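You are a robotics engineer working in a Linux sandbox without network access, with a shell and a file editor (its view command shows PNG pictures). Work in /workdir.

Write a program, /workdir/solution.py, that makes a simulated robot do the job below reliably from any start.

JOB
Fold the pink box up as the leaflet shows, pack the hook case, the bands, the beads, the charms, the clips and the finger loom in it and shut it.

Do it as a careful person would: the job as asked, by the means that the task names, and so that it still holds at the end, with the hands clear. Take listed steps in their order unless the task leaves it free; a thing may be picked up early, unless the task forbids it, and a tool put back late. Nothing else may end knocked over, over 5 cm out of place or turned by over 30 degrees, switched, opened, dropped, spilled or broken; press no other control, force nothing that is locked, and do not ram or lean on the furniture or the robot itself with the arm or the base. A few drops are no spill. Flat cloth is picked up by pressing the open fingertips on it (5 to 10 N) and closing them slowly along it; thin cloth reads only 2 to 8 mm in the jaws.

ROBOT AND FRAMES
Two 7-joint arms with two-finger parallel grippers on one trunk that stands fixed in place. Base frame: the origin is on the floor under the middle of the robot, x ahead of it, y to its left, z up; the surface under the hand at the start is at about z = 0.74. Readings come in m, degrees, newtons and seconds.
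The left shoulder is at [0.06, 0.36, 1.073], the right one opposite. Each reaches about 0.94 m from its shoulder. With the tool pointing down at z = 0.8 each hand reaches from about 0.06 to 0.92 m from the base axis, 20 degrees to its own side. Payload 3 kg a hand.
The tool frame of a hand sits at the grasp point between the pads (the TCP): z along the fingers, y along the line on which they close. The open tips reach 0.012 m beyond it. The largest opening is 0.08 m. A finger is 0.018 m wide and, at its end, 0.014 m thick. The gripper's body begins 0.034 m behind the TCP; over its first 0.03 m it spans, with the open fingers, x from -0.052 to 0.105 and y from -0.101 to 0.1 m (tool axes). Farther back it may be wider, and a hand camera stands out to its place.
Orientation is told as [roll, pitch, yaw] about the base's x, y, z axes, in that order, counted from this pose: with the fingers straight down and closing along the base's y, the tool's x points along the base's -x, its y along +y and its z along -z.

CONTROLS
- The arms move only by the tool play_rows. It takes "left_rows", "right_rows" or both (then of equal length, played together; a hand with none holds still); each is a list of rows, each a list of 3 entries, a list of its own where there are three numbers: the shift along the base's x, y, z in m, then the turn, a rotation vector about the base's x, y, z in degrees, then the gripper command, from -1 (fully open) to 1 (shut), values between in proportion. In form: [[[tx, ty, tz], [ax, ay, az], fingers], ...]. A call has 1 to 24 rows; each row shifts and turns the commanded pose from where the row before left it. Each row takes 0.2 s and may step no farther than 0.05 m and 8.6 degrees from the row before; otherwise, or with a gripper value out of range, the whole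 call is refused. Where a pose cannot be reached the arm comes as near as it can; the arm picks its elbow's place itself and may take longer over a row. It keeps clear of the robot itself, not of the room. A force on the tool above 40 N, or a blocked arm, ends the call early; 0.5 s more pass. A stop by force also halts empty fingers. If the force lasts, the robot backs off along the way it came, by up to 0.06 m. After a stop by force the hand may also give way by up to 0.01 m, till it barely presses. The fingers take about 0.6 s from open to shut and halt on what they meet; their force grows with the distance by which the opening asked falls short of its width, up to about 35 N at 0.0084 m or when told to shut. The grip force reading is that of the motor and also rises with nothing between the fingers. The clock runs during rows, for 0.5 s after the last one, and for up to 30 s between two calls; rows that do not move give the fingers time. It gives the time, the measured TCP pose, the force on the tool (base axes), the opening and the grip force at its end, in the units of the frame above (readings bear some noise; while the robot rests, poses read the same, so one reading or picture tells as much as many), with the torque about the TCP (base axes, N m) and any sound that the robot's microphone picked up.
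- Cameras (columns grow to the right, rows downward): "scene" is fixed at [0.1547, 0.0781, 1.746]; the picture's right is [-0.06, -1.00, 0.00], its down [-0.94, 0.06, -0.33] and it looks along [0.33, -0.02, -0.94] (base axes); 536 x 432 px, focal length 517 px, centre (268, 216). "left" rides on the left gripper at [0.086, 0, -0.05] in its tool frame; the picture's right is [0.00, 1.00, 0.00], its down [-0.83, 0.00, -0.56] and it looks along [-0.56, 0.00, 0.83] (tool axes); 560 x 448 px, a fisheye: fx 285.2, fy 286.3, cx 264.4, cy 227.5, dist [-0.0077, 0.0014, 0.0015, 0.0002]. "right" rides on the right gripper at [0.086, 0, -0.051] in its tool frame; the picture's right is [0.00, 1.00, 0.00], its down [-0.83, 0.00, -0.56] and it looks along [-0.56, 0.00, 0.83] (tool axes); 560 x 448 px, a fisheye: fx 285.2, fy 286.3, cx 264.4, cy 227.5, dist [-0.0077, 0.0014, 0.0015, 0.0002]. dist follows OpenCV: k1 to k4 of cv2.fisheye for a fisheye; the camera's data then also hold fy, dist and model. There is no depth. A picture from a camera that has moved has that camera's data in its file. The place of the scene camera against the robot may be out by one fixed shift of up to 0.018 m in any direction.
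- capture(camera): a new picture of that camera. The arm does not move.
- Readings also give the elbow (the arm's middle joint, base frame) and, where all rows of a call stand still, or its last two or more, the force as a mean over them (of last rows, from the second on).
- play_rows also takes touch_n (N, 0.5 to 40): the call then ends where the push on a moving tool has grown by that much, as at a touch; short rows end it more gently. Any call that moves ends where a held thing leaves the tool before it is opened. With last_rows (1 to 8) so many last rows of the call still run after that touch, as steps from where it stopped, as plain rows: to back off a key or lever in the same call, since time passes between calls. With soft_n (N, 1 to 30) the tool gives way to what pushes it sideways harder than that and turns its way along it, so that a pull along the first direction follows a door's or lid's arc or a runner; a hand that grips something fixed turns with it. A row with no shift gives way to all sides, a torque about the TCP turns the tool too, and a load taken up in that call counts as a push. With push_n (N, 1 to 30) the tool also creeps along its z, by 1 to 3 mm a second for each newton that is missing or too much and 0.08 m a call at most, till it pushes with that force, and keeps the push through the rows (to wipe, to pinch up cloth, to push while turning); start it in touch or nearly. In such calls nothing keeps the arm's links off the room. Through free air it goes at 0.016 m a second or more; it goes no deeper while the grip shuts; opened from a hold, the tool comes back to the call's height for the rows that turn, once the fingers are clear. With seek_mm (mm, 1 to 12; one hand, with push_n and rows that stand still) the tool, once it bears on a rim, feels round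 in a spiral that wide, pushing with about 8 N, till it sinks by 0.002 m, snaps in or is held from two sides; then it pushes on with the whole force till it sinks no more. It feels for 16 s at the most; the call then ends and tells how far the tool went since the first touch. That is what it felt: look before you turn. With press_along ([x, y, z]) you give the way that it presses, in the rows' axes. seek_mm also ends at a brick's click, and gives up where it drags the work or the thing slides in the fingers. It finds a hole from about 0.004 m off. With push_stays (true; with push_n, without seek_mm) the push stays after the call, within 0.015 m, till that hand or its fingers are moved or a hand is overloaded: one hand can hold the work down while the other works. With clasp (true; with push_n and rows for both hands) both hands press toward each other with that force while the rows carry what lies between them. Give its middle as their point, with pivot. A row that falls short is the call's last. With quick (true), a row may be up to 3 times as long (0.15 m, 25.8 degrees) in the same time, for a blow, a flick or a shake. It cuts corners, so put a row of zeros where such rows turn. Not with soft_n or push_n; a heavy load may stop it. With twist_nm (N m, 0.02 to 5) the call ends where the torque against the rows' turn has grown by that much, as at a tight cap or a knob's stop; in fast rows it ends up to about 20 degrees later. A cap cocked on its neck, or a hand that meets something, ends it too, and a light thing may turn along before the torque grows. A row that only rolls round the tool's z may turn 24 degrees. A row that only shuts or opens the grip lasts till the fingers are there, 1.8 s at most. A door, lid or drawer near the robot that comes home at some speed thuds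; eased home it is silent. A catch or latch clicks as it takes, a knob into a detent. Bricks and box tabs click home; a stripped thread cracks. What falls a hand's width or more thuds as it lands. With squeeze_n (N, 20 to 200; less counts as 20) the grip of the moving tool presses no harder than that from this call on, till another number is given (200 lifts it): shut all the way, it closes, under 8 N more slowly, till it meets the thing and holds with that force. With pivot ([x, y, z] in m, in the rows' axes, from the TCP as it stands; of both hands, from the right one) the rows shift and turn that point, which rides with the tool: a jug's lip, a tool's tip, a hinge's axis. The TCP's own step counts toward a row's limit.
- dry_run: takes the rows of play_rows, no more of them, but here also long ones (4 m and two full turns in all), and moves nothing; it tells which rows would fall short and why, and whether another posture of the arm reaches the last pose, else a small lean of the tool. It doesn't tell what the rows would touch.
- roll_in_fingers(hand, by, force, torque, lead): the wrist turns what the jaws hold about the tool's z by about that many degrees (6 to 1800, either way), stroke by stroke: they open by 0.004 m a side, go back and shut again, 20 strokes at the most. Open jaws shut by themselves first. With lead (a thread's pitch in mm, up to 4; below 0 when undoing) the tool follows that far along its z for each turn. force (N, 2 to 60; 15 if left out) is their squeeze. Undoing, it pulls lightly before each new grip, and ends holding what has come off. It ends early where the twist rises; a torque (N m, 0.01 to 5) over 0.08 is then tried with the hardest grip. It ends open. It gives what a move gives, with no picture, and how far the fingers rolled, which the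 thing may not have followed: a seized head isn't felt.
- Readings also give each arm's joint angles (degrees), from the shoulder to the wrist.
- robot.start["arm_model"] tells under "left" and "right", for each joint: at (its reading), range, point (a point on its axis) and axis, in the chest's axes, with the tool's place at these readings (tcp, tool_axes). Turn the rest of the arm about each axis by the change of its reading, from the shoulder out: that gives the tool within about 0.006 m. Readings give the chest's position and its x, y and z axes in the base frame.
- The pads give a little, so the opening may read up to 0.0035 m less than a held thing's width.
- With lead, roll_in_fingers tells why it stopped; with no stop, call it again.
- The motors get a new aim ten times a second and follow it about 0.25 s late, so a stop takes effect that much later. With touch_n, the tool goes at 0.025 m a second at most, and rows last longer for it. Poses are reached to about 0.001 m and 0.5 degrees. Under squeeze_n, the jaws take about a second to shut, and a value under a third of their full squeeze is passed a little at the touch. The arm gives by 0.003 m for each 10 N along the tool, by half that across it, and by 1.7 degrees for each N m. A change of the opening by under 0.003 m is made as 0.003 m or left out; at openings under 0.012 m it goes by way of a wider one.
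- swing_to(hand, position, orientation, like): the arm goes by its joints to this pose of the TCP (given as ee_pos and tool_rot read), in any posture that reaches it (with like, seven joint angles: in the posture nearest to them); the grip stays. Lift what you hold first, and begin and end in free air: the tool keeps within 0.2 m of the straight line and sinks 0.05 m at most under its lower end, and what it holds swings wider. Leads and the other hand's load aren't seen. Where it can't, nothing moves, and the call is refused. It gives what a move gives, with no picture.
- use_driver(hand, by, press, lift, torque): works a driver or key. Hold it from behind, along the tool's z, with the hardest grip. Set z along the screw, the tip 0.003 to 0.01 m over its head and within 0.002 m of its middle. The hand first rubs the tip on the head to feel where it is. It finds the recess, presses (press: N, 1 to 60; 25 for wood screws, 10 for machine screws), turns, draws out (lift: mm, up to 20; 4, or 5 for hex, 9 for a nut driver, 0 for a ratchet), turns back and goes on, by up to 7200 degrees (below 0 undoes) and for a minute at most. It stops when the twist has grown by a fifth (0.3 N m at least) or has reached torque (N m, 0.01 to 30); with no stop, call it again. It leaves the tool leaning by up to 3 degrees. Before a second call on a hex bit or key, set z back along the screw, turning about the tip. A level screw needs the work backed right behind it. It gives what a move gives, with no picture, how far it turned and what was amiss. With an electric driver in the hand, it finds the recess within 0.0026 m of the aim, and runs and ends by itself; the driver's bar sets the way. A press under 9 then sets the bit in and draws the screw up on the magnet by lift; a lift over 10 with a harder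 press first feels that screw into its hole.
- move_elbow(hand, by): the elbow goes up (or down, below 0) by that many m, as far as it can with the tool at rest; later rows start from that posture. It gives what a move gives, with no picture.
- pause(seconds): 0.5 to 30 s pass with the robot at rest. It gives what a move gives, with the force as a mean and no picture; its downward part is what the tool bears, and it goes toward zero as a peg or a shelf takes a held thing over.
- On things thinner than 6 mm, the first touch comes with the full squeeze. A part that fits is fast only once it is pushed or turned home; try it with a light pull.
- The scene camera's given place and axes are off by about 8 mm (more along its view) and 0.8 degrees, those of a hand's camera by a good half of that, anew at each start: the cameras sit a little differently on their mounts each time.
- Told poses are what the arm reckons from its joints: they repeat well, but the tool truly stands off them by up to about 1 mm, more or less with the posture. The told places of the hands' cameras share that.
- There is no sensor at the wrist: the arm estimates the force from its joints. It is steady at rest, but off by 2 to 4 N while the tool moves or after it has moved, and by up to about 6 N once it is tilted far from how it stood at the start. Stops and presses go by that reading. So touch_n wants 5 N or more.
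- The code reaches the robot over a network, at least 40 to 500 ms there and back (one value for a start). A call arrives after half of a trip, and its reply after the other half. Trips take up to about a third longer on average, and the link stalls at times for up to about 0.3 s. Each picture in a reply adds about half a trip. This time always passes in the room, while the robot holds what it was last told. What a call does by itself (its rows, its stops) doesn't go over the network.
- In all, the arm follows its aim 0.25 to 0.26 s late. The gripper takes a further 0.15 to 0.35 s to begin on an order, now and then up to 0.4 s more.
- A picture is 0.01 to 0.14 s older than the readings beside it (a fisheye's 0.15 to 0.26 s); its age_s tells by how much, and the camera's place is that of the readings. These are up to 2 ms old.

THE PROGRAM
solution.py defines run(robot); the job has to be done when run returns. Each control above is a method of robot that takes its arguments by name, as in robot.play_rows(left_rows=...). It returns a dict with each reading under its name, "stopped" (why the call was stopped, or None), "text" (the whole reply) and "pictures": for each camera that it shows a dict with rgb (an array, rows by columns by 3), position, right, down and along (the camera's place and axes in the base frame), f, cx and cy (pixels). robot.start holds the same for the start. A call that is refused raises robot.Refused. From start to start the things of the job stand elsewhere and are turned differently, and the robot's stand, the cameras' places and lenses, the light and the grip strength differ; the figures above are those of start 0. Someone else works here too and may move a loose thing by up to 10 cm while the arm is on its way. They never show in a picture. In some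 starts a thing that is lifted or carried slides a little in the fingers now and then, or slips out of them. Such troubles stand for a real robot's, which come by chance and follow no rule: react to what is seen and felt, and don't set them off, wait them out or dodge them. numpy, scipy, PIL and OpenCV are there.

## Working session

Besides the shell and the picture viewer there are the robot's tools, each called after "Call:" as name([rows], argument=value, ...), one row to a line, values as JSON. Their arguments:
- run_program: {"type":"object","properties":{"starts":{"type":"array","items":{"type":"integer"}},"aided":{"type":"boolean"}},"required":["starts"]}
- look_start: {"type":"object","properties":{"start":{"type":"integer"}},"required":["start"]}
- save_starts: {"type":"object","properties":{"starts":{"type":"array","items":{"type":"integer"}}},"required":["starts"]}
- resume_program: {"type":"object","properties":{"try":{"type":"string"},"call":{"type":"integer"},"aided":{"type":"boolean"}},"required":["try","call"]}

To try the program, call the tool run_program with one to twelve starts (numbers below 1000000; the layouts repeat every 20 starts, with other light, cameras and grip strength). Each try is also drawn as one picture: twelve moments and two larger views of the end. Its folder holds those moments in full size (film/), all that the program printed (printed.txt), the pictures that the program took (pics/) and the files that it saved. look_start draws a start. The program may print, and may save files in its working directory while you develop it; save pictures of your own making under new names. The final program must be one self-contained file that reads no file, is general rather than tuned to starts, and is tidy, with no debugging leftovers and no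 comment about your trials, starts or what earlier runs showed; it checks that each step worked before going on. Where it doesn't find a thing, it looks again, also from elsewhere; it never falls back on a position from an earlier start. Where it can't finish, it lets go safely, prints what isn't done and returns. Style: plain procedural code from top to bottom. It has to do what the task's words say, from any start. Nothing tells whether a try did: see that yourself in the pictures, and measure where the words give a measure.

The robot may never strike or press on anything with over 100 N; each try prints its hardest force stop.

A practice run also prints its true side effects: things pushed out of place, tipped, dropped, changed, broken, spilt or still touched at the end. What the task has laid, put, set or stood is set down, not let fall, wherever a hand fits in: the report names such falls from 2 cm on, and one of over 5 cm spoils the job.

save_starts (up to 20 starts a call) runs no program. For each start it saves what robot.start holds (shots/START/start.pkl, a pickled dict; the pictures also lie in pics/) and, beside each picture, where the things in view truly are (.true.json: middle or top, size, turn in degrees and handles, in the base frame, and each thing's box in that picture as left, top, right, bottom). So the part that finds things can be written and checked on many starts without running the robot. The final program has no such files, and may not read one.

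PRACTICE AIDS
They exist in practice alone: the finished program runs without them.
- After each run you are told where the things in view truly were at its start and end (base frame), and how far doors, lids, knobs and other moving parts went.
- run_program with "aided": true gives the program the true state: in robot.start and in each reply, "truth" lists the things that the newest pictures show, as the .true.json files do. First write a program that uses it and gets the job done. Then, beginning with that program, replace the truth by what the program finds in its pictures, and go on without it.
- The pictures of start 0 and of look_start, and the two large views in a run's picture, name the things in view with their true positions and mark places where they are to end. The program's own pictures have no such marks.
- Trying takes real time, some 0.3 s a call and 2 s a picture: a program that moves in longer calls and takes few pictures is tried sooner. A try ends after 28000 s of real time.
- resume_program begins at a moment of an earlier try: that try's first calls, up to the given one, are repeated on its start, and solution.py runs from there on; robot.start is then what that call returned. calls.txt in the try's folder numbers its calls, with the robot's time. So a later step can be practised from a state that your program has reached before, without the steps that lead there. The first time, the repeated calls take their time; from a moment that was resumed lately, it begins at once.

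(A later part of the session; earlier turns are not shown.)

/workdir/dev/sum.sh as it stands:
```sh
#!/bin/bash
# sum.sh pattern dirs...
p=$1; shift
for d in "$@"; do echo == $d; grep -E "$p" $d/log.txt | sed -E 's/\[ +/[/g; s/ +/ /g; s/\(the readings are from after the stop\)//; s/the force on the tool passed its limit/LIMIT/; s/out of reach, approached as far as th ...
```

Call:
run_program(starts=[407,408,410,415,416,418,419], aided=true)

```text
start 407: the program ran to its end; ended at 770 s after 428 calls; force stops 0; side effects: none; picture: runs/095_start407/film.png
truly, at the start (base frame, m): pink box middle [0.417, -0.03, 0.741], turned -7.0 degrees; hook case middle [0.51, -0.269, 0.748], turned 162.0 degrees; pink box inside top [0.418, -0.028, 0.743], turned -7.0 degrees; bands middle [0.278, 0.28, 0.75], turned 161.0 degrees; beads middle [0.457, 0.384, 0.75], turned -170.0 degrees; charms middle [0.366, 0.335, 0.75], turned -110.0 degrees; clips middle [0.28, -0.238, 0.748], turned 170.0 degrees; finger loom middle [0.356, -0.253, 0.751], turned 25.0 degrees; pink box lid flap middle [0.448, 0.239, 0.741], turned to 0.0 degrees (shut 90.0, open 0.0); pink box right lid wing middle [0.533, 0.146, 0.741], turned to 0.0 degrees (shut 90.0, open 0.0); leaflet middle [0.765, 0.106, 0.873], turned -99.0 degrees; pink box lid middle [0.439, 0.154, 0.741], turned to -0.0 degrees (shut 90.0, open 0.0); pink box right front ear middle [0.511, -0.139, 0.741], turned to -0.0 degrees (shut 90.0, open 0.0); pink box inner wall middle [0.4, -0.177, 0.741], turned to 0.0 degrees (shut 90.0, open 0.0); pink box wall top middle [0.403, -0.151, 0.741], turned to -0.0 degrees (shut 90.0, open 0.0); pink box front wall middle [0.407, -0.124, 0.741],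 turned to -0.0 degrees (shut 90.0, open 0.0)
truly, at the end (base frame, m): pink box middle [0.438, -0.113, 0.741], turned 0.0 degrees; pink box inside top [0.438, -0.112, 0.743], turned 0.0 degrees; pink box wall top middle [0.438, -0.182, 0.789], turned to 89.0 degrees (shut 90.0, open 0.0); pink box front wall middle [0.438, -0.185, 0.765], turned to 89.4 degrees (shut 90.0, open 0.0); pink box inner wall middle [0.438, -0.178, 0.765], turned to 90.1 degrees (shut 90.0, open 0.0); pink box lid flap middle [0.438, -0.174, 0.769], turned to 86.6 degrees (shut 90.0, open 0.0); pink box lid middle [0.438, -0.106, 0.788], turned to 93.0 degrees (shut 90.0, open 0.0); pink box right lid wing middle [0.514, -0.109, 0.77], turned to 92.3 degrees (shut 90.0, open 0.0); pink box right side middle [0.52, -0.113, 0.765], turned to 89.2 degrees (shut 90.0, open 0.0); pink box left lid wing middle [0.362, -0.109, 0.77], turned to 93.6 degrees (shut 90.0, open 0.0); pink box left side middle [0.356, -0.113, 0.765], turned to 89.2 degrees (shut 90.0, open 0.0); pink box back wall middle [0.438, -0.041, 0.765], turned to 87.3 degrees (shut 90.0, open 0.0); leaflet middle [0.765, 0.106, 0.873], turned -99.0 degrees
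truly, parts that move: pink box lid flap turns from 90 (shut) to 0 (open) degrees: 0 at the start, 0 to 101.6 on the way, 86.6 at the end; pink box right lid wing turns from 90 (shut) to 0 (open) degrees: 0 at the start, 0 to 163.7 on the way, 92.3 at the end; pink box lid turns from 90 (shut) to 0 (open) degrees: -0 at the start, -0.1 to 93 on the way, 93 at the end; pink box right front ear turns from 90 (shut) to 0 (open) degrees: -0 at the start, -23.5 to 146.1 on the way, 89.6 at the end; pink box inner wall turns from 90 (shut) to 0 (open) degrees: 0 at the start, 0 to 109.1 on the way, 90.1 at the end; pink box wall top turns from 90 (shut) to 0 (open) degrees: -0 at the start, -0.3 to 98.2 on the way, 89 at the end; pink box front wall turns from 90 (shut) to 0 (open) degrees: -0 at the start, -0.1 to 90.9 on the way, 89.4 at the end; pink box right back ear turns from 90 (shut) to 0 (open) degrees: 0 at the start, -23.9 to 162.2 on the way, 89.4 at the end
The box is folded, packed and shut.

start 408: the program ran to its end; ended at 828 s after 457 calls; force stops 0; side effects: none; picture: runs/095_start408/film.png
truly, at the start (base frame, m): pink box middle [0.604, -0.026, 0.741], turned -16.0 degrees; hook case middle [0.732, -0.243, 0.748], turned -72.0 degrees; pink box inside top [0.605, -0.024, 0.743], turned -16.0 degrees; bands middle [0.444, 0.082, 0.75], turned 131.0 degrees; beads middle [0.495, 0.386, 0.75], turned 154.0 degrees; charms middle [0.553, 0.284, 0.75], turned -47.0 degrees; clips middle [0.494, -0.248, 0.748], turned -36.0 degrees; finger loom middle [0.421, -0.082, 0.751], turned 52.0 degrees; pink box lid flap middle [0.678, 0.235, 0.741], turned to 0.0 degrees (shut 90.0, open 0.0); pink box left lid wing middle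 [0.564, 0.181, 0.741], turned to 0.0 degrees (shut 90.0, open 0.0); pink box inner wall middle [0.564, -0.169, 0.741], turned to 0.0 degrees (shut 90.0, open 0.0); pink box right front ear middle [0.679, -0.148, 0.741], turned to -0.0 degrees (shut 90.0, open 0.0); pink box lid middle [0.654, 0.152, 0.741], turned to 0.0 degrees (shut 90.0, open 0.0); pink box wall top middle [0.571, -0.143, 0.741], turned to -0.0 degrees (shut 90.0, open 0.0); pink box front wall middle [0.578, -0.118, 0.741], turned to -0.0 degrees (shut 90.0, open 0.0); pink box right lid wing middle [0.746, 0.13, 0.741], turned to 0.0 degrees (shut 90.0, open 0.0)
truly, at the end (base frame, m): pink box middle [0.536, -0.116, 0.741], turned 0.0 degrees; pink box inside top [0.536, -0.115, 0.743], turned 0.0 degrees; pink box wall top middle [0.536, -0.185, 0.789], turned to 88.3 degrees (shut 90.0, open 0.0); pink box front wall middle [0.536, -0.188, 0.765], turned to 89.4 degrees (shut 90.0, open 0.0); pink box inner wall middle [0.536, -0.181, 0.766], turned to 90.8 degrees (shut 90.0, open 0.0); pink box lid flap middle [0.536, -0.176, 0.768], turned to 86.4 degrees (shut 90.0, open 0.0); pink box left side middle [0.454, -0.116, 0.765], turned to 89.3 degrees (shut 90.0, open 0.0); pink box left lid wing middle [0.46, -0.112, 0.77], turned to 93.3 degrees (shut 90.0, open 0.0); pink box lid middle [0.536, -0.109, 0.788], turned to 93.2 degrees (shut 90.0, open 0.0); pink box right side middle [0.618, -0.117, 0.765], turned to 89.3 degrees (shut 90.0, open 0.0); pink box left back ear middle [0.481, -0.048, 0.765], turned to 89.4 degrees (shut 90.0, open 0.0); pink box back wall middle [0.536, -0.044, 0.765], turned to 87.4 degrees (shut 90.0, open 0.0)
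truly, parts that move: pink box lid flap turns from 90 (shut) to 0 (open) degrees: 0 at the start, 0 to 101.6 on the way, 86.4 at the end; pink box left lid wing turns from 90 (shut) to 0 (open) degrees: 0 at the start, 0 to 165.7 on the way, 93.3 at the end; pink box inner wall turns from 90 (shut) to 0 (open) degrees: 0 at the start, 0 to 106.6 on the way, 90.8 at the end; pink box right front ear turns from 90 (shut) to 0 (open) degrees: -0 at the start, -20.3 to 147.1 on the way, 89.6 at the end; pink box lid turns from 90 (shut) to 0 (open) degrees: 0 at the start, 0 to 93.2 on the way, 93.2 at the end; pink box wall top turns from 90 (shut) to 0 (open) degrees: -0 at the start, -0.3 to 98.3 on the way, 88.3 at the end; pink box front wall turns from 90 (shut) to 0 (open) degrees: -0 at the start, -0 to 90.8 on the way, 89.4 at the end; pink box right lid wing turns from 90 (shut) to 0 (open) degrees: 0 at the start, 0 to 164.7 on the way, 92.9 at the end
The box is folded, packed and shut.

start 410: the program ran to its end; ended at 884 s after 453 calls; force stops 0; side effects: none; picture: runs/095_start410/film.png
truly, at the start (base frame, m): pink box middle [0.379, 0.131, 0.741], turned -22.0 degrees; hook case middle [0.408, -0.239, 0.748], turned 3.0 degrees; pink box inside top [0.38, 0.133, 0.743], turned -22.0 degrees; bands middle [0.507, 0.479, 0.75], turned -88.0 degrees; beads middle [0.299, 0.435, 0.75], turned -51.0 degrees; charms middle [0.383, 0.415, 0.75], turned 42.0 degrees; clips middle [0.629, -0.169, 0.748], turned 21.0 degrees; finger loom middle [0.57, -0.072, 0.751], turned 67.0 degrees; pink box left lid wing middle [0.363, 0.341, 0.741], turned to 0.0 degrees (shut 90.0, open 0.0); pink box lid flap middle [0.482,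 0.382, 0.741], turned to 0.0 degrees (shut 90.0, open 0.0); pink box lid middle [0.45, 0.302, 0.741], turned to -0.0 degrees (shut 90.0, open 0.0); pink box left back ear middle [0.318, 0.259, 0.741], turned to 0.0 degrees (shut 90.0, open 0.0); pink box back wall middle [0.415, 0.219, 0.741], turned to -0.0 degrees (shut 90.0, open 0.0); pink box right lid wing middle [0.538, 0.269, 0.741], turned to 0.0 degrees (shut 90.0, open 0.0); pink box right front ear middle [0.439, 0.001, 0.741], turned to -0.0 degrees (shut 90.0, open 0.0); pink box left side middle [0.282, 0.171, 0.741], turned to -0.0 degrees (shut 90.0, open 0.0)
truly, at the end (base frame, m): pink box middle [0.44, -0.118, 0.741], turned 0.0 degrees; pink box inside top [0.44, -0.116, 0.743], turned 0.0 degrees; pink box wall top middle [0.44, -0.186, 0.789], turned to 89.4 degrees (shut 90.0, open 0.0); pink box front wall middle [0.44, -0.189, 0.765], turned to 89.4 degrees (shut 90.0, open 0.0); pink box lid flap middle [0.44, -0.178, 0.768], turned to 86.5 degrees (shut 90.0, open 0.0); pink box lid middle [0.44, -0.111, 0.788], turned to 93.1 degrees (shut 90.0, open 0.0); pink box right side middle [0.522, -0.117, 0.765], turned to 89.3 degrees (shut 90.0, open 0.0); pink box left lid wing middle [0.364, -0.113, 0.77], turned to 94.0 degrees (shut 90.0, open 0.0); pink box left side middle [0.358, -0.118, 0.765], turned to 89.3 degrees (shut 90.0, open 0.0); pink box back wall middle [0.44, -0.045, 0.765], turned to 87.4 degrees (shut 90.0, open 0.0); pink box left back ear middle [0.384, -0.049, 0.765], turned to 89.4 degrees (shut 90.0, open 0.0); leaflet middle [0.768, 0.105, 0.873], turned -90.0 degrees
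truly, parts that move: pink box left lid wing turns from 90 (shut) to 0 (open) degrees: 0 at the start, 0 to 165.7 on the way, 94 at the end; pink box lid flap turns from 90 (shut) to 0 (open) degrees: 0 at the start, 0 to 102.2 on the way, 86.5 at the end; pink box lid turns from 90 (shut) to 0 (open) degrees: -0 at the start, -0 to 93.1 on the way, 93.1 at the end; pink box left back ear turns from 90 (shut) to 0 (open) degrees: 0 at the start, -27.8 to 159.8 on the way, 89.4 at the end; pink box back wall turns from 90 (shut) to 0 (open) degrees: -0 at the start, -0.2 to 90.6 on the way, 87.4 at the end; pink box right lid wing turns from 90 (shut) to 0 (open) degrees: 0 at the start, 0 to 163.7 on the way, 92.6 at the end; pink box right front ear turns from 90 (shut) to 0 (open) degrees: -0 at the start, -24.2 to 145.3 on the way, 89.6 at the end; pink box left side turns from 90 (shut) to 0 (open) degrees: -0 at the start, -0 to 148.2 on the way, 89.3 at the end
The box is folded, packed and shut.

start 415: the program ran to its end; ended at 842 s after 472 calls; force stops 2, the hardest at 40 N; side effects: none; picture: runs/095_start415/film.png
truly, at the start (base frame, m): pink box middle [0.394, 0.063, 0.741], turned -6.0 degrees; hook case middle [0.468, -0.212, 0.748], turned -88.0 degrees; pink box inside top [0.394, 0.065, 0.743], turned -6.0 degrees; bands middle [0.603, 0.307, 0.75], turned -42.0 degrees; beads middle [0.294, 0.354, 0.75], turned 80.0 degrees; charms middle [0.26, 0.234, 0.75], turned 177.0 degrees; clips middle [0.291, -0.231, 0.748], turned 111.0 degrees; finger loom middle [0.401, -0.372, 0.751], turned 142.0 degrees; pink box right lid wing middle [0.508, 0.24, 0.741], turned to 0.0 degrees (shut 90.0, open 0.0); pink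 box lid flap middle [0.422, 0.332, 0.741], turned to 0.0 degrees (shut 90.0, open 0.0); pink box lid middle [0.413, 0.247, 0.741], turned to -0.0 degrees (shut 90.0, open 0.0); leaflet middle [0.679, -0.021, 0.873], turned -106.0 degrees; pink box right front ear middle [0.488, -0.045, 0.741], turned to -0.0 degrees (shut 90.0, open 0.0); pink box right back ear middle [0.508, 0.146, 0.741], turned to 0.0 degrees (shut 90.0, open 0.0); pink box back wall middle [0.404, 0.158, 0.741], turned to -0.0 degrees (shut 90.0, open 0.0); pink box inner wall middle [0.379, -0.085, 0.741], turned to 0.0 degrees (shut 90.0, open 0.0)
truly, at the end (base frame, m): pink box middle [0.387, -0.115, 0.741], turned 0.0 degrees; pink box inside top [0.387, -0.113, 0.743], turned 0.0 degrees; pink box wall top middle [0.387, -0.183, 0.789], turned to 85.6 degrees (shut 90.0, open 0.0); pink box front wall middle [0.387, -0.187, 0.765], turned to 89.4 degrees (shut 90.0, open 0.0); pink box inner wall middle [0.387, -0.18, 0.766], turned to 93.6 degrees (shut 90.0, open 0.0); pink box lid flap middle [0.387, -0.175, 0.767], turned to 85.9 degrees (shut 90.0, open 0.0); pink box right side middle [0.469, -0.115, 0.765], turned to 89.4 degrees (shut 90.0, open 0.0); pink box right lid wing middle [0.464, -0.111, 0.769], turned to 91.4 degrees (shut 90.0, open 0.0); pink box lid middle [0.387, -0.108, 0.787], turned to 93.7 degrees (shut 90.0, open 0.0); pink box left lid wing middle [0.311, -0.11, 0.769], turned to 92.4 degrees (shut 90.0, open 0.0); pink box left side middle [0.305, -0.115, 0.765], turned to 89.4 degrees (shut 90.0, open 0.0); pink box back wall middle [0.387, -0.042, 0.765], turned to 87.4 degrees (shut 90.0, open 0.0); leaflet middle [0.683, -0.019, 0.873], turned -105.0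 degrees
truly, parts that move: pink box right lid wing turns from 90 (shut) to 0 (open) degrees: 0 at the start, 0 to 162.7 on the way, 91.4 at the end; pink box lid flap turns from 90 (shut) to 0 (open) degrees: 0 at the start, 0 to 105.2 on the way, 85.9 at the end; pink box lid turns from 90 (shut) to 0 (open) degrees: -0 at the start, -0 to 93.7 on the way, 93.7 at the end; pink box right front ear turns from 90 (shut) to 0 (open) degrees: -0 at the start, -26.5 to 144.5 on the way, 89.6 at the end; pink box right back ear turns from 90 (shut) to 0 (open) degrees: 0 at the start, -26.9 to 161.1 on the way, 89.5 at the end; pink box back wall turns from 90 (shut) to 0 (open) degrees: -0 at the start, -0.4 to 90.6 on the way, 87.4 at the end; pink box inner wall turns from 90 (shut) to 0 (open) degrees: 0 at the start, 0 to 109.6 on the way, 93.6 at the end; pink box right side turns from 90 (shut) to 0 (open) degrees: -0 at the start, -0 to 147.6 on the way, 89.4 at the end
Trying again: a hand ran into something.
Trying again: a hand ran into something.
The box is folded, packed and shut.

start 416: the program ran to its end; ended at 871 s after 435 calls; force stops 1, the hardest at 40 N; side effects: none; picture: runs/095_start416/film.png
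truly, at the start (base frame, m): pink box middle [0.405, -0.016, 0.741], turned 18.0 degrees; hook case middle [0.463, -0.296, 0.748], turned 59.0 degrees; pink box inside top [0.405, -0.015, 0.743], turned 18.0 degrees; bands middle [0.323, 0.355, 0.75], turned 44.0 degrees; beads middle [0.513, 0.381, 0.75], turned 28.0 degrees; charms middle [0.395, 0.431, 0.75], turned 53.0 degrees; clips middle [0.541, -0.209, 0.748], turned 124.0 degrees; finger loom middle [0.371, -0.287, 0.751], turned 32.0 degrees; pink box right front ear middle [0.536, -0.076, 0.741], turned to -0.0 degrees (shut 90.0, open 0.0); pink box inner wall middle [0.452, -0.157, 0.741], turned to -0.0 degrees (shut 90.0, open 0.0); pink box wall top middle [0.444, -0.132, 0.741], turned to -0.0 degrees (shut 90.0, open 0.0); pink box right lid wing middle [0.436, 0.192, 0.741], turned to 0.0 degrees (shut 90.0, open 0.0); pink box front wall middle [0.435, -0.107, 0.741], turned to -0.0 degrees (shut 90.0, open 0.0); pink box right side middle [0.505, 0.017, 0.741], turned to -0.0 degrees (shut 90.0, open 0.0); pink box right back ear middle [0.475, 0.107, 0.741], turned to 0.0 degrees (shut 90.0, open 0.0); leaflet middle [0.752, 0.091, 0.873], turned -91.0 degrees
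truly, at the end (base frame, m): pink box middle [0.44, -0.112, 0.741], turned 0.0 degrees; pink box inside top [0.44, -0.111, 0.743], turned 0.0 degrees; pink box wall top middle [0.44, -0.181, 0.789], turned to 89.2 degrees (shut 90.0, open 0.0); pink box front wall middle [0.44, -0.184, 0.765], turned to 89.4 degrees (shut 90.0, open 0.0); pink box lid flap middle [0.44, -0.173, 0.769], turned to 86.6 degrees (shut 90.0, open 0.0); pink box lid middle [0.44, -0.105, 0.788], turned to 93.0 degrees (shut 90.0, open 0.0); pink box right side middle [0.522, -0.113, 0.765], turned to 89.2 degrees (shut 90.0, open 0.0); pink box left lid wing middle [0.365, -0.108, 0.77], turned to 94.1 degrees (shut 90.0, open 0.0); pink box left side middle [0.359, -0.112, 0.765], turned to 89.2 degrees (shut 90.0, open 0.0); pink box back wall middle [0.44, -0.04, 0.765], turned to 87.3 degrees (shut 90.0, open 0.0); pink box left back ear middle [0.385, -0.044, 0.765], turned to 89.4 degrees (shut 90.0, open 0.0); leaflet middle [0.752, 0.091, 0.873], turned -91.0 degrees
truly, parts that move: pink box right front ear turns from 90 (shut) to 0 (open) degrees: -0 at the start, -22.4 to 144.8 on the way, 89.6 at the end; pink box inner wall turns from 90 (shut) to 0 (open) degrees: -0 at the start, -0 to 107.4 on the way, 89.9 at the end; pink box wall top turns from 90 (shut) to 0 (open) degrees: -0 at the start, -0.3 to 98.1 on the way, 89.2 at the end; pink box right lid wing turns from 90 (shut) to 0 (open) degrees: 0 at the start, 0 to 163 on the way, 92.3 at the end; pink box front wall turns from 90 (shut) to 0 (open) degrees: -0 at the start, -0 to 91.1 on the way, 89.4 at the end; pink box right side turns from 90 (shut) to 0 (open) degrees: -0 at the start, -0 to 146.2 on the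 way, 89.2 at the end; pink box right back ear turns from 90 (shut) to 0 (open) degrees: 0 at the start, -22.8 to 159 on the way, 89.4 at the end; pink box lid turns from 90 (shut) to 0 (open) degrees: -0 at the start, -0 to 93 on the way, 93 at the end
Trying again: a hand ran into something.
The left arm keeps its posture.
The box is folded, packed and shut.

start 418: the program ran to its end; ended at 791 s after 470 calls; force stops 0; side effects: none; picture: runs/095_start418/film.png
truly, at the start (base frame, m): pink box middle [0.44, -0.078, 0.741], turned -157.0 degrees; hook case middle [0.342, -0.243, 0.748], turned -64.0 degrees; pink box inside top [0.441, -0.079, 0.743], turned -157.0 degrees; bands middle [0.306, 0.217, 0.75], turned -74.0 degrees; beads middle [0.414, 0.265, 0.75], turned -40.0 degrees; charms middle [0.549, 0.272, 0.75], turned 86.0 degrees; clips middle [0.266, -0.317, 0.748], turned 9.0 degrees; finger loom middle [0.348, -0.395, 0.751], turned 126.0 degrees; pink box lid middle [0.514, -0.247, 0.741], turned to 0.0 degrees (shut 90.0, open 0.0); pink box right lid wing middle [0.429, -0.288, 0.741], turned to 0.0 degrees (shut 90.0, open 0.0); pink box back wall middle [0.478, -0.165, 0.741], turned to -0.0 degrees (shut 90.0, open 0.0); pink box right back ear middle [0.382, -0.206, 0.741], turned to 0.0 degrees (shut 90.0, open 0.0); pink box lid flap middle [0.548, -0.326, 0.741], turned to 0.0 degrees (shut 90.0, open 0.0); pink box left lid wing middle [0.602, -0.212, 0.741], turned to 0.0 degrees (shut 90.0, open 0.0); pink box left back ear middle [0.574, -0.123, 0.741], turned to 0.0 degrees (shut 90.0, open 0.0); pink box right side middle [0.344, -0.119, 0.741], turned to -0.0 degrees (shut 90.0, open 0.0)
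truly, at the end (base frame, m): pink box middle [0.44, 0.12, 0.741], turned -179.0 degrees; pink box inside top [0.44, 0.119, 0.743], turned -179.0 degrees; pink box wall top middle [0.439, 0.189, 0.789], turned to 89.0 degrees (shut 90.0, open 0.0); pink box front wall middle [0.439, 0.192, 0.765], turned to 89.4 degrees (shut 90.0, open 0.0); pink box inner wall middle [0.439, 0.185, 0.765], turned to 90.2 degrees (shut 90.0, open 0.0); pink box lid middle [0.44, 0.113, 0.787], turned to 93.6 degrees (shut 90.0, open 0.0); pink box left side middle [0.521, 0.121, 0.765], turned to 89.4 degrees (shut 90.0, open 0.0); pink box right lid wing middle [0.363, 0.115, 0.769], turned to 92.9 degrees (shut 90.0, open 0.0); pink box right side middle [0.358, 0.119, 0.765], turned to 89.4 degrees (shut 90.0, open 0.0); pink box back wall middle [0.441, 0.048, 0.765], turned to 87.4 degrees (shut 90.0, open 0.0)
truly, parts that move: pink box lid turns from 90 (shut) to 0 (open) degrees: 0 at the start, -0.1 to 93.6 on the way, 93.6 at the end; pink box right lid wing turns from 90 (shut) to 0 (open) degrees: 0 at the start, 0 to 164.7 on the way, 92.9 at the end; pink box back wall turns from 90 (shut) to 0 (open) degrees: -0 at the start, -0.3 to 90.6 on the way, 87.4 at the end; pink box right back ear turns from 90 (shut) to 0 (open) degrees: 0 at the start, -28.5 to 159.9 on the way, 89.4 at the end; pink box lid flap turns from 90 (shut) to 0 (open) degrees: 0 at the start, 0 to 104.3 on the way, 86 at the end; pink box left lid wing turns from 90 (shut) to 0 (open) degrees: 0 at the start, 0 to 165.4 on the way, 92.8 at the end; pink box left back ear turns from 90 (shut) to 0 (open) degrees: 0 at the start, -23.6 to 160.6 on the way, 89.4 at the end; pink box right side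 turns from 90 (shut) to 0 (open) degrees: -0 at the start, -0 to 148.5 on the way, 89.4 at the end
The beads slipped out of the fingers.
The beads slipped out of the fingers.
The box is folded, packed and shut.

start 419: the program ran to its end; ended at 992 s after 512 calls; force stops 1, the hardest at 40 N; side effects: none; picture: runs/095_start419/film.png
truly, at the start (base frame, m): pink box middle [0.39, 0.061, 0.741], turned 26.0 degrees; hook case middle [0.449, -0.225, 0.748], turned -139.0 degrees; pink box inside top [0.389, 0.063, 0.743], turned 26.0 degrees; bands middle [0.353, 0.449, 0.75], turned -5.0 degrees; beads middle [0.537, 0.49, 0.75], turned -65.0 degrees; charms middle [0.525, 0.392, 0.75], turned 128.0 degrees; clips middle [0.292, -0.154, 0.748], turned 4.0 degrees; finger loom middle [0.314, -0.269, 0.751], turned 134.0 degrees; pink box inner wall middle [0.454, -0.073, 0.741], turned to 0.0 degrees (shut 90.0, open 0.0); pink box wall top middle [0.443, -0.049, 0.741], turned to -0.0 degrees (shut 90.0, open 0.0); pink box front wall middle [0.431, -0.025, 0.741], turned to -0.0 degrees (shut 90.0, open 0.0); leaflet middle [0.685, 0.032, 0.873], turned -105.0 degrees; pink box right front ear middle [0.527, 0.019, 0.741], turned to -0.0 degrees (shut 90.0, open 0.0); pink box right lid wing middle [0.394, 0.272, 0.741], turned to 0.0 degrees (shut 90.0, open 0.0); pink box left front ear middle [0.337, -0.072, 0.741], turned to -0.0 degrees (shut 90.0, open 0.0); pink box right side middle [0.485, 0.107, 0.741], turned to -0.0 degrees (shut 90.0, open 0.0)
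truly, at the end (base frame, m): pink box middle [0.396, -0.114, 0.741], turned 0.0 degrees; pink box inside top [0.396, -0.113, 0.743], turned 0.0 degrees; pink box wall top middle [0.396, -0.183, 0.789], turned to 84.7 degrees (shut 90.0, open 0.0); pink box front wall middle [0.396, -0.186, 0.765], turned to 89.4 degrees (shut 90.0, open 0.0); pink box inner wall middle [0.396, -0.179, 0.766], turned to 94.4 degrees (shut 90.0, open 0.0); pink box lid flap middle [0.396, -0.175, 0.771], turned to 87.4 degrees (shut 90.0, open 0.0); pink box lid middle [0.396, -0.107, 0.789], turned to 92.0 degrees (shut 90.0, open 0.0); pink box right side middle [0.478, -0.114, 0.765], turned to 89.1 degrees (shut 90.0, open 0.0); pink box left lid wing middle [0.32, -0.11, 0.772], turned to 94.4 degrees (shut 90.0, open 0.0); pink box left side middle [0.314, -0.114, 0.765], turned to 89.1 degrees (shut 90.0, open 0.0); pink box back wall middle [0.396, -0.042, 0.765], turned to 87.3 degrees (shut 90.0, open 0.0); leaflet middle [0.685, 0.032, 0.873], turned -105.0 degrees
truly, parts that move: pink box inner wall turns from 90 (shut) to 0 (open) degrees: 0 at the start, 0 to 110 on the way, 94.4 at the end; pink box wall top turns from 90 (shut) to 0 (open) degrees: -0 at the start, -0.3 to 86.8 on the way, 84.7 at the end; pink box front wall turns from 90 (shut) to 0 (open) degrees: -0 at the start, -0.2 to 91.8 on the way, 89.4 at the end; pink box right front ear turns from 90 (shut) to 0 (open) degrees: -0 at the start, -21.8 to 145.8 on the way, 89.6 at the end; pink box right lid wing turns from 90 (shut) to 0 (open) degrees: 0 at the start, 0 to 164 on the way, 92.7 at the end; pink box left front ear turns from 90 (shut) to 0 (open) degrees: -0 at the start, -25.6 to 145.2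 on the way, 89.6 at the end; pink box right side turns from 90 (shut) to 0 (open) degrees: -0 at the start, -0 to 145.9 on the way, 89.1 at the end; pink box right back ear turns from 90 (shut) to 0 (open) degrees: 0 at the start, -22.1 to 162.7 on the way, 89.4 at the end
Trying again: a hand ran into something.
The box is folded, packed and shut.
```

```bash
cd /workdir; N=60 dev/sum.sh "PRINT|END|MOVED|TILT|SHIFTED|passed its limit|out of reach|PACKED|SWING" runs/095_* | cut -c1-190
```

```text
== runs/095_start407
PACKED charms True [48.2 -32.2 3. ] 300 True
PACKED bands True [-44.7 -31.1 3. ] 20 True
PACKED beads True [2.5 -30.1 3. ] 100 True
PACKED charms True [47.9 -32. 3. ] 136 True
PACKED bands True [-44.8 -30.7 3. ] 190 True
PACKED beads True [2.4 -29.9 3. ] 80 True
PACKED finger loom True [39. 20.1 3. ] 179 True
PACKED clips True [-39.8 16. 3. ] 165 True
PACKED hook case True [7.6 47.5 3. ] 179 True
PRINT The box is folded, packed and shut.
END t=770 fasi=89 nesi=89 fafrea=90 nefrea=90 fabaea=89 nebaea=89 frwa=89 wato=89 inwa=90 bawa=87 li=93 fawi=92 newi=94 fl=87
== runs/095_start408
SWING left
SWING right
PACKED charms True [49.2 -32. 3. ] 155 True
PACKED bands True [-44.1 -31.8 3. ] 190 True
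PACKED beads True [2.4 -31.3 3. ] 210 True
PACKED charms True [49. -32.3 3. ] 145 True
PACKED bands True [-44.4 -32. 3. ] 30 True
PACKED beads True [2.2 -31.5 3. ] 160 True
PACKED finger loom True [38.7 18.4 3. ] 179 True
PACKED clips True [-40.4 15.3 3. ] 85 True
PACKED hook case True [8.7 46.8 3. ] 179 True
PRINT The box is folded, packed and shut.
END t=828 fasi=89 nesi=89 fafrea=90 nefrea=90 fabaea=89 nebaea=89 frwa=89 wato=88 inwa=91 bawa=87 li=93 fawi=93 newi=93 fl=86
== runs/095_start410
[35] THING finger loom err [1.8 -1.9] 1 floor 0 SHIFTED [-98.4 -2.4]
SWING right
PACKED charms True [48.8 -33.4 3. ] 100 True
PACKED bands True [-44.2 -32.2 3. ] 40 True
PACKED beads True [2. -32.5 3. ] 280 True
PACKED charms True [48.3 -33.4 3. ] -60 True
PACKED bands True [-44.6 -32.1 3. ] -10 True
PACKED beads True [1.7 -32.5 3. ] 120 True
PACKED finger loom True [38.7 17.2 3. ] 178 True
PACKED clips True [-38.9 13.1 3. ] 175 True
PACKED hook case True [8.4 46. 3. ] -1 True
PRINT The box is folded, packed and shut.
END t=883 fasi=89 nesi=89 fafrea=90 nefrea=90 fabaea=89 nebaea=89 frwa=89 wato=89 inwa=90 bawa=87 li=93 fawi=93 newi=94 fl=86
== runs/095_start415
SWING left
SWING left
SWING left
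SWING right
SWING left
[183] catch_edge<raise_edge f[2.5 -185. 1.3] F[-1 0 1] g20 ['stopped in row 4 (right hand): LIMIT at 40 N 
[216] roll_front<attempt f[0.8 -56.8 29.9] F[1 3 3] g38 ['stopped in row 23 (left hand): LIMIT at 40 N 
[218] travel<lock_front f[-0.3 -65.3 75.2] F[-1 0 2] g60 MOVED pink box [-35. 24. 0.] frwa=40 inwa=30 |[-34 25 2] 22 0
[225] travel<hold_down l[-0.4 165.9 30.8] F[2 -1 2] g70 ["left hand OOR: row 1 (row 1: the arm would meet the robot's body; short by 0.006 m and 6.0 degrees)"] inwa=27 |[1 -1 2] -0 0
SWING right
[264] travel<catch_edge l[132.7 198.6 26.9] F[1 0 1] g20 MOVED leaflet [4. 2. 0.] |[0 0 2] -0 0
PACKED charms True [45.2 -32.9 3. ] 87 True
PACKED bands True [-48. -33.6 3. ] 190 True
PACKED beads True [1.1 -31.7 3. ] 110 True
PACKED charms True [45.2 -32.7 3. ] 100 True
PACKED bands True [-48. -33.5 3. ] 210 True
PACKED beads True [1.3 -31.5 3. ] 540 True
PACKED finger loom True [40.4 21.6 3. ] 179 True
PACKED clips True [-38.6 19.2 3. ] 115 True
PACKED hook case True [8.2 50.5 3. ] 179 True
[451] tuck_flap<close_lid f[1. -126.5 131. ] F[0 -4 0] g50 ["right hand OOR: row 3 (row 3: the arm would meet the robot's body; short by 0.015 m and 1.0 degrees)"] bawa=90 li=54 |[-1 -8 1] 0
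PRINT The box is folded, packed and shut.
END t=842 fasi=89 nesi=89 fafrea=90 nefrea=90 fabaea=90 nebaea=90 frwa=89 wato=86 inwa=94 bawa=87 li=94 fawi=91 newi=92 fl=86
== runs/095_start416
[51] slide_blank<attempt l[76.6 142.3 3.5] F[1 -1 -1] g0 f[19.8 -131. 3.4] F[-1 1 -1] g0 ['stopped in row 15 (left hand): LIMIT at 40 N 
SWING left
PRINT The left arm keeps its posture.
SWING left
SWING right
PACKED charms True [46. -29.8 3. ] -215 True
PACKED bands True [-45.6 -30.8 3. ] 200 True
PACKED beads True [2.1 -30.1 3. ] 70 True
PACKED charms True [46.3 -30.5 3. ] 245 True
PACKED bands True [-45.7 -30.8 3. ] 30 True
PACKED beads True [2. -30.3 3. ] 110 True
PACKED finger loom True [38.2 20.1 3. ] 0 True
PACKED clips True [-39.6 16.3 3. ] 195 True
PACKED hook case True [9.1 47.9 3. ] 179 True
PRINT The box is folded, packed and shut.
END t=871 fasi=89 nesi=89 fafrea=90 nefrea=90 fabaea=89 nebaea=89 frwa=89 wato=89 inwa=90 bawa=87 li=93 fawi=92 newi=94 fl=87
== runs/095_start418
PRINT The beads slipped out of the fingers.
SWING left
PRINT The beads slipped out of the fingers.
PACKED charms True [47.5 -32.9 3. ] -199 True
PACKED bands True [-46. -32.3 3. ] 11 True
PACKED charms True [47.7 -33.4 3. ] 1 True
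PACKED bands True [-45.7 -32.8 3. ] -29 True
PACKED beads True [-0.2 -31.7 3. ] 61 True
SWING right
PACKED charms True [47.8 -33.1 3. ] 36 True
PACKED bands True [-45.9 -32.5 3. ] -89 True
PACKED beads True [-0.4 -31.3 3. ] 71 True
PACKED finger loom True [38.6 19.9 3. ] -2 True
PACKED clips True [-39.6 16.5 3. ] 87 True
PACKED hook case True [9.1 49. 3. ] -1 True
PRINT The box is folded, packed and shut.
END t=790 fasi=89 nesi=89 fafrea=90 nefrea=90 fabaea=89 nebaea=89 frwa=89 wato=89 inwa=90 bawa=87 li=94 fawi=93 newi=93 fl=86
== runs/095_start419
[35] THING finger loom err [1.7 0.3] -0 floor 0 SHIFTED [-32.8 -67. ]
[68] grip<close_on f[-64.9 -298.9 14.5] F[2 0 4] g6 ['stopped in row 1 (right hand): LIMIT at 40 N 
[69] attempt<pick l[97.6 405. 185. ] F[0 0 0] g60 f[-66.2 -299.2 30.2] F[0 0 0] g6 TILT finger loom 16 |[39 96 1] 26 0
SWING right
SWING left
SWING left
SWING left
SWING left
SWING left
SWING right
SWING right
PACKED charms True [46.9 -29.6 3. ] 145 True
PACKED bands True [-47.3 -28.6 3. ] 190 True
PACKED beads True [1.2 -30.3 3. ] 130 True
PACKED charms True [47.9 -30.9 3. ] 440 True
PACKED bands True [-47. -29. 3.] 150 True
PACKED beads True [1.6 -30.8 3. ] 210 True
PACKED finger loom True [39.9 19.8 3. ] 179 True
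PACKED clips True [-39.4 16.4 3. ] 65 True
PACKED hook case True [7.9 47.7 3. ] 0 True
PRINT The box is folded, packed and shut.
END t=991 fasi=89 nesi=89 fafrea=90 nefrea=90 fabaea=89 nebaea=89 frwa=89 wato=85 inwa=94 bawa=87 li=92 fawi=93 newi=94 fl=87
```

```bash
cd /workdir; grep -n "" runs/095_start415/log.txt | sed -E 's/\[ +/[/g; s/ +/ /g' | awk -F'[][]' '{n=$2+0} (n>=172 && n<=228)' | cut -c1-250
```

```text
198:[172] travel<pictures f[0.1 -149.9 188.9] F[0 2 0] g80 l[-0.4 199.6 189.9] F[1 -1 2] g80 |[0 -1 2] 0 0
199:[173] cap right |[0 -1 2] 0 0
200:[174] cap left |[0 -1 2] 0 0
201:[174] SEEN [347.5 -25.4 -1.4] 0.89 err [-0.5 0.6] -0.4 fasi=86/87 nesi=86/86
202:[174] STEP 4 t=325
203:[175] travel<hold_down l[-0.9 29.9 31.3] F[1 0 1] g40 |[1 -1 2] 0 0
204:[176] travel<hold_down l[-0.7 29.9 11. ] F[2 1 1] g40 |[1 -1 2] 0 0
205:[177] hold_down<raise_front l[-0.6 29.7 4.2] F[1 4 16] g40 |[1 -1 1] 0 0
206:[178] hold_down<raise_front l[-0.6 29.7 4. ] F[1 6 26] g40 |[1 -1 1] 0 0
207:[179] travel<catch_edge f[1.2 -187.9 25.9] F[-1 0 1] g30 |[1 -1 1] 0 0
208:[180] travel<catch_edge f[1.9 -187.9 6.3] F[1 -3 2] g20 |[1 -1 1] 0 0
209:[181] catch_edge<raise_edge f[1.2 -188. 1.4] F[-1 -1 5] g20 |[1 -1 1] 0 0
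210:[182] catch_edge<raise_edge f[1.2 -188. 1.3] F[-1 -3 9] g20 |[1 -1 1] 0 0
211:[183] catch_edge<raise_edge f[2.5 -185. 1.3] F[-1 0 1] g20 ['stopped in row 4 (right hand): the force on the tool passed its limit at 40 N (the readings are from after the stop); the commanded pose is now the measured one'] |[1 -1 1] 0 0
213:[184] attempt<fold_front l[-0.7 29.4 19.1] F[1 0 0] g40 f[1.3 -185. 16.7] F[2 1 -1] g20 |[1 -1 1] 0 0
214:[185] travel<pictures f[-1.6 -149.9 190.1] F[-1 1 1] g80 l[0.4 199.7 189.9] F[1 1 2] g80 frwa=0 wato=-0 |[1 -1 1] 0 0
215:[186] cap right frwa=0 wato=-0 |[1 -1 1] 0 0
216:[187] cap left frwa=0 wato=-0 |[1 -1 1] 0 0
217:[187] SEEN [347.4 -25.7 -1.5] 0.94 err [-0.6 0.3] -0.5 frwa=4/0 wato=-9/-0
218:[188] travel<hold_down l[0.2 29.9 30.4] F[2 0 2] g40 |[1 0 1] 0 0
219:[189] travel<hold_down l[0.2 30. 10.5] F[1 -1 1] g40 |[1 0 1] 0 0
220:[190] hold_down<raise_front l[0.6 30.1 4.1] F[0 3 18] g40 |[1 0 1] 0 0
221:[191] hold_down<raise_front l[0.6 30.1 4. ] F[0 5 26] g40 |[1 0 1] 0 0
222:[192] travel<catch_edge f[-0.7 -187.5 28. ] F[2 -2 2] g55 wato=-0 |[1 0 1] 0 0
223:[193] travel<catch_edge f[-0.7 -187.9 6.8] F[1 -1 1] g26 wato=-0 |[1 0 1] 0 0
224:[194] catch_edge<raise_edge f[-0.3 -188.2 1.6] F[-3 -3 3] g20 wato=-0 |[1 0 1] 0 0
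225:[195] catch_edge<raise_edge f[-0.3 -188.1 1.5] F[-3 -4 6] g20 wato=-0 |[1 0 1] 0 0
226:[196] catch_edge<raise_edge f[-0.3 -181.5 1.4] F[-3 -18 11] g20 wato=-0 |[1 0 1] 0 0
227:[197] catch_edge<raise_edge f[0.4 -180.9 6.4] F[1 -15 1] g20 wato=2 |[1 0 1] 0 0
228:[198] catch_edge<raise_edge f[0.5 -180.7 7.6] F[1 -16 1] g20 wato=3 |[1 0 1] 0 0
229:[199] catch_edge<raise_edge f[-0.6 -176.7 9.6] F[-1 -19 5] g20 wato=8 inwa=8 |[2 2 1] 0 0
230:[200] raise_edge<raise_front f[-1.7 -95.7 91. ] F[-1 -1 0] g20 frwa=66 wato=24 inwa=8 |[1 1 1] 0 0
231:[201] raise_front<attempt f[0.2 -96.4 76.2] F[-1 -4 2] g20 fafrea=86 nefrea=86 frwa=68 wato=21 inwa=6 |[1 1 1] 0 0
232:[202] raise_front<attempt f[0.5 -48.6 57.5] F[-1 -6 5] g20 fafrea=99 nefrea=99 frwa=91 wato=62 inwa=11 |[1 1 1] 0 0
233:[203] wait<raise_front fafrea=99 nefrea=99 frwa=91 wato=62 inwa=11 |[1 1 1] 0 0
234:[204] raise_front<attempt f[0.5 -122.6 60.3] F[0 0 2] g20 frwa=50 wato=33 |[1 1 1] 0 0
235:[205] unload<travel l[1.9 31.6 4.4] F[1 -1 0] g40 |[2 1 1] 0 0
236:[206] travel<pictures f[-0.2 -149.7 190.2] F[-2 -1 0] g80 l[0.2 200.7 188.9] F[1 1 2] g80 |[2 1 1] 0 0
237:[207] cap right |[2 1 1] 0 0
238:[208] cap left |[2 1 1] 0 0
239:[208] SEEN [347.4 -24.4 -1.5] 0.94 err [-1.6 0.6] -0.5 frwa=47/50 wato=36/32
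240:[209] travel<hold_down l[0.3 164.9 30.5] F[2 0 2] g70 |[2 -1 1] 1 0
241:[210] travel<hold_down l[0.6 165.6 10. ] F[2 1 1] g70 |[2 -1 1] 1 0
242:[211] hold_down<roll_front l[0.8 165. 4.2] F[2 5 17] g70 |[2 -1 1] 1 0
243:[212] hold_down<roll_front l[0.8 165. 4.3] F[2 4 15] g70 |[2 -1 1] 1 0
244:[213] travel<roll_front f[0.5 -154.8 74.8] F[0 0 0] g42 |[2 -1 1] 1 0
245:[214] travel<roll_front f[1. -155.1 55.7] F[1 -1 1] g42 |[2 -1 1] 1 0
246:[215] roll_front<attempt f[0.7 -70.2 49.8] F[1 -2 5] g42 fafrea=96 nefrea=95 frwa=89 wato=60 inwa=8 |[2 -2 1] 1 0
247:[216] roll_front<attempt f[0.8 -56.8 29.9] F[1 3 3] g38 ['stopped in row 23 (left hand): the force on the tool passed its limit at 40 N (the readings are from after the stop); the commanded pose is now the measured one'] fafrea=89 nefrea=89 frwa=
249:[217] attempt<fold_front l[0.9 165.9 19.6] F[2 1 0] g70 f[0.5 -57.2 44.5] F[0 -1 -1] g39 fafrea=89 nefrea=89 frwa=81 wato=62 inwa=50 |[2 2 2] 1 1
250:[218] travel<lock_front f[-0.3 -65.3 75.2] F[-1 0 2] g60 MOVED pink box [-35. 24. 0.] frwa=40 inwa=30 |[-34 25 2] 22 0
251:[219] travel<lock_front f[-0.5 -65.1 55.1] F[-1 0 -1] g60 frwa=40 inwa=30 |[-40 28 2] 26 0
252:[220] lock_front<attempt f[-0.6 -65.2 37.5] F[-1 -2 3] g60 frwa=38 inwa=30 |[-45 31 2] 27 0
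253:[221] travel<pictures f[-0.8 -150.9 189.1] F[0 -2 2] g80 l[0.2 200.2 190.6] F[0 0 2] g80 frwa=40 wato=33 inwa=27 |[-44 28 2] 27 0
254:[222] cap right frwa=40 wato=33 inwa=27 |[-44 28 2] 27 0
255:[223] cap left frwa=40 wato=33 inwa=27 |[-44 28 2] 27 0
256:[223] SEEN [303. 5.5 25.2] 0.85 err [-1. 0.5] 0.2 inwa=1/27 wato=26/33 frwa=44/40
257:[224] travel<hold_down l[-0.3 165.8 31.6] F[1 -1 2] g70 inwa=27 |[1 -1 1] -0 0
258:[225] travel<hold_down l[-0.4 165.9 30.8] F[2 -1 2] g70 ["left hand out of reach, approached as far as the arm can: row 1 (row 1: the arm would meet the robot's body; short by 0.006 m and 6.0 degrees)"] inwa=27 |[1 -1 2] -0 0
259:[226] hold_down<roll_front l[-0. 165.8 29.8] F[2 -1 3] g70 inwa=27 |[1 -1 2] -0 0
260:[227] hold_down<roll_front l[-0.3 165.7 24.8] F[2 0 2] g70 inwa=27 |[1 -1 2] -0 0
261:[228] travel<roll_front f[-0.7 -164.1 66.7] F[-2 -2 1] g42 wato=33 inwa=27 |[0 -2 1] -0 0
```

```bash
cd /workdir; grep -n "" runs/095_start419/log.txt | sed -E 's/\[ +/[/g; s/ +/ /g' | awk -F'[][]' '{n=$2+0} (n>=28 && n<=100)' | cut -c1-230
```

```text
34:[28] travel<pictures f[-36.8 -234.4 115.8] F[0 1 1] g46 |[39 96 1] 26 0
35:[29] cap right |[39 96 1] 26 0
36:[29] THING finger loom err [2.5 0.3] 0 floor 0
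37:[30] close_on<attempt f[-35.3 -234.2 30.8] F[1 1 1] g46 |[39 96 1] 26 0
38:[31] close_on<attempt f[-35.1 -234.5 5. ] F[0 1 1] g46 |[39 96 1] 26 0
39:[32] grip<close_on f[-34.9 -234.4 5.1] F[0 1 1] g0 |[39 96 1] 26 0
40:[33] attempt<pick f[-35.8 -234.8 9.1] F[0 1 0] g46 |[39 96 1] 26 0
41:[34] travel<pictures f[-35.9 -234.4 115.8] F[1 1 0] g46 |[39 96 1] 26 0
42:[35] cap right |[39 96 1] 26 0
43:[35] THING finger loom err [1.7 0.3] -0 floor 0 SHIFTED [-32.8 -67. ]
44:[36] travel<pictures f[-68.9 -300.9 115.6] F[0 1 0] g34 |[39 96 1] 26 0
45:[37] cap right |[39 96 1] 26 0
46:[38] travel<pictures f[-23.1 -241.5 210.7] F[0 0 0] g80 |[39 96 1] 26 0
47:[39] cap right |[39 96 1] 26 0
48:[40] travel<pictures f[-69.3 -301. 115.6] F[2 0 0] g33 |[39 96 1] 26 0
49:[41] cap right |[39 96 1] 26 0
50:[42] travel<pictures f[-22. -240.8 211.4] F[1 2 1] g80 |[39 96 1] 26 0
51:[43] cap right |[39 96 1] 26 0
52:[44] travel<pictures f[-69.6 -300.8 115.6] F[1 1 1] g33 |[39 96 1] 26 0
53:[45] cap right |[39 96 1] 26 0
54:[46] travel<pictures f[-22.2 -240.8 210.7] F[0 1 -1] g80 |[39 96 1] 26 0
55:[47] cap right |[39 96 1] 26 0
56:[48] travel<pictures f[-69.4 -301.4 115.9] F[2 1 1] g33 |[39 96 1] 26 0
57:[49] cap right |[39 96 1] 26 0
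58:[50] travel<pictures f[-22.7 -241.4 211.3] F[1 0 0] g80 |[39 96 1] 26 0
59:[51] cap right |[39 96 1] 26 0
60:[52] travel<pictures f[-69.6 -301.6 115.8] F[2 1 0] g33 |[39 96 1] 26 0
61:[53] cap right |[39 96 1] 26 0
62:[54] travel<pictures f[-22.5 -241.3 211.7] F[1 0 -1] g80 |[39 96 1] 26 0
63:[55] cap right |[39 96 1] 26 0
64:[56] travel<pictures f[-69.5 -301.6 116.6] F[0 1 0] g33 |[39 96 1] 26 0
65:[57] cap right |[39 96 1] 26 0
66:[58] travel<pictures f[-23.1 -241.3 211.7] F[0 0 -1] g80 |[39 96 1] 26 0
67:[59] cap right |[39 96 1] 26 0
68:[60] travel<pictures f[-70.4 -301.5 116.6] F[1 1 0] g33 |[39 96 1] 26 0
69:[61] cap right |[39 96 1] 26 0
70:[62] travel<pictures f[-23.2 -241.9 212.3] F[1 2 -1] g80 |[39 96 1] 26 0
71:[63] cap right |[39 96 1] 26 0
72:[64] travel<pictures f[-67.9 -299.3 114.4] F[1 0 1] g33 |[39 96 1] 26 0
73:[65] cap right |[39 96 1] 26 0
74:[65] THING finger loom err [2.1 1.2] 0 floor 0
75:[66] close_on<attempt f[-66.7 -299. 35.5] F[1 2 0] g33 |[39 96 1] 26 0
76:[67] close_on<attempt f[-66.7 -298.7 11.5] F[0 0 0] g33 ["stopped in row 5 (right hand): the force on the tool changed by as much as was asked; the commanded pose now lies on the row's line, as far along as the tool go"] |[39 9
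77:[68] grip<close_on f[-64.9 -298.9 14.5] F[2 0 4] g6 ['stopped in row 1 (right hand): the force on the tool passed its limit at 40 N (the readings are from after the stop); the commanded pose is now the measured one'] TILT finge
79:[69] attempt<pick l[97.6 405. 185. ] F[0 0 0] g60 f[-66.2 -299.2 30.2] F[0 0 0] g6 TILT finger loom 16 |[39 96 1] 26 0
80:[70] attempt<pick f[-65.7 -299.2 34.5] F[0 0 0] g33 |[39 96 1] 26 0
81:[71] travel<pictures f[-67.9 -300.2 115.8] F[1 1 0] g33 |[39 96 1] 26 0
82:[72] cap right |[39 96 1] 26 0
83:[73] travel<pictures f[-22.6 -240.2 211.8] F[1 1 -1] g80 |[39 96 1] 26 0
84:[74] cap right |[39 96 1] 26 0
85:[75] travel<pictures f[-67.8 -302.9 116.2] F[0 1 1] g46 |[39 96 1] 26 0
86:[76] cap right |[39 96 1] 26 0
87:[76] THING finger loom err [1.1 1.4] 1 floor 0
88:[77] close_on<attempt f[-66.4 -300.8 33.3] F[1 2 0] g46 |[39 96 1] 26 0
89:[78] close_on<attempt f[-67.4 -301. 8.7] F[1 1 1] g46 |[39 96 1] 26 0
90:[79] grip<close_on f[-67.2 -301.1 8.7] F[0 1 0] g25 |[39 96 1] 26 0
91:[80] cap right |[39 96 1] 26 0
93:[81] travel<lift_to f[87.5 -365.5 68.8] F[0 0 0] g25 |[39 96 1] 26 0
94:[82] cap right |[39 96 1] 26 0
96:[83] lower<attempt f[87.7 -365. 34.6] F[1 2 1] g25 |[39 96 1] 26 0
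97:[84] lower<attempt f[88. -365.4 9.1] F[2 0 3] g25 |[39 96 1] 26 0
98:[85] grip<release f[88. -365.3 9.2] F[2 0 2] g32 |[39 96 1] 26 0
99:[86] release<carry f[87.6 -365.6 34.7] F[1 0 1] g32 |[39 96 1] 26 0
100:[87] travel<pictures f[96.5 -189.5 117. ] F[0 1 0] g40 |[39 96 1] 26 0
101:[88] cap right |[39 96 1] 26 0
102:[88] THING hook case err [0.5 1.6] -0 floor 0
103:[89] close_on<attempt f[96.5 -189. 31.2] F[0 1 0] g40 |[39 96 1] 26 0
104:[90] close_on<attempt f[97.1 -188.6 6.3] F[0 1 1] g40 |[39 96 1] 26 0
105:[91] grip<close_on f[97.1 -188.7 6.3] F[0 1 1] g19 |[39 96 1] 26 0
106:[92] cap right |[39 96 1] 26 0
108:[93] travel<lift_to f[187.1 -245.1 69.4] F[0 1 1] g19 |[39 96 1] 26 0
109:[94] cap right |[39 96 1] 26 0
111:[95] lower<attempt f[187.6 -245.2 32.8] F[0 1 1] g19 |[39 96 1] 26 0
112:[96] lower<attempt f[187.8 -245.4 6.4] F[0 0 2] g19 |[39 96 1] 26 0
113:[97] grip<release f[187.8 -245.3 6.5] F[0 0 2] g26 |[39 96 1] 26 0
114:[98] release<carry f[187.5 -245.1 33. ] F[-1 1 2] g26 |[39 96 1] 26 0
115:[99] travel<keep_elbows_out f[-135.2 -415.5 301.6] F[1 0 0] g60 l[187.5 251. 170.4] F[0 1 0] g60 |[-1 -2 1] 0 0
117:[100] swing_elbow_out<keep_elbows_out |[-1 -2 1] 0 0
486:PACKED charms True [46.9 -29.6 3. ] 145 True
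542:PACKED charms True [47.9 -30.9 3. ] 440 True
545:PACKED finger loom True [39.9 19.8 3. ] 179 True
```

```bash
cd /workdir; ls runs/095_start419/pics | head -40; cat dev/mont.py
```

```text
000_left.json
000_left.png
000_right.json
000_right.png
000_scene.json
000_scene.png
005_left.json
005_left.png
006_right.json
006_right.png
009_left.json
009_left.png
010_right.json
010_right.png
012_left.json
012_left.png
013_right.json
013_right.png
016_left.json
016_left.png
017_right.json
017_right.png
021_right.json
021_right.png
026_right.json
026_right.png
029_right.json
029_right.png
036_right.json
036_right.png
044_right.json
044_right.png
046_right.json
046_right.png
049_right.json
049_right.png
051_right.json
051_right.png
054_right.json
054_right.png
import sys,glob
from PIL import Image
import numpy as np
d=sys.argv[1]; pat=sys.argv[2]; crop=[int(v) for v in sys.argv[3].split(',')] if len(sys.argv)>3 else None; sc=float(sys.argv[4]) if len(sys.argv)>4 else 1; cols=int(sys.argv[5]) if len(sys.argv)>5 else 3
fs=[f for f in sorted(glob.glob(f'{d}/{pat}.png')) if '/000_' not in f]
ims=[Image.open(f).convert('RGB') for f in fs]
if crop: ims=[i.crop(crop) for i in ims]
ims=[i.resize((int(i.width*sc),int(i.height*sc)),Image.LANCZOS) for i in ims]
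w=max(i.width for i in ims);h=max(i.height for i in ims); cols=min(cols,len(ims)); rows=-(-len(ims)//cols)
o=Image.new('RGB',(w*cols,h*rows))
for k,i in enumerate(ims): o.paste(i,(k%cols*w,k//cols*h))
o.save('/workdir/view/m.png'); print([f.split('/')[-1] for f in fs])
```

```bash
cd /workdir; python3 dev/mont.py runs/095_start419/pics "0[345][469]_right" 0,0,560,448 1 3
```

```text
['036_right.png', '044_right.png', '046_right.png', '049_right.png', '054_right.png', '056_right.png', '059_right.png']
```

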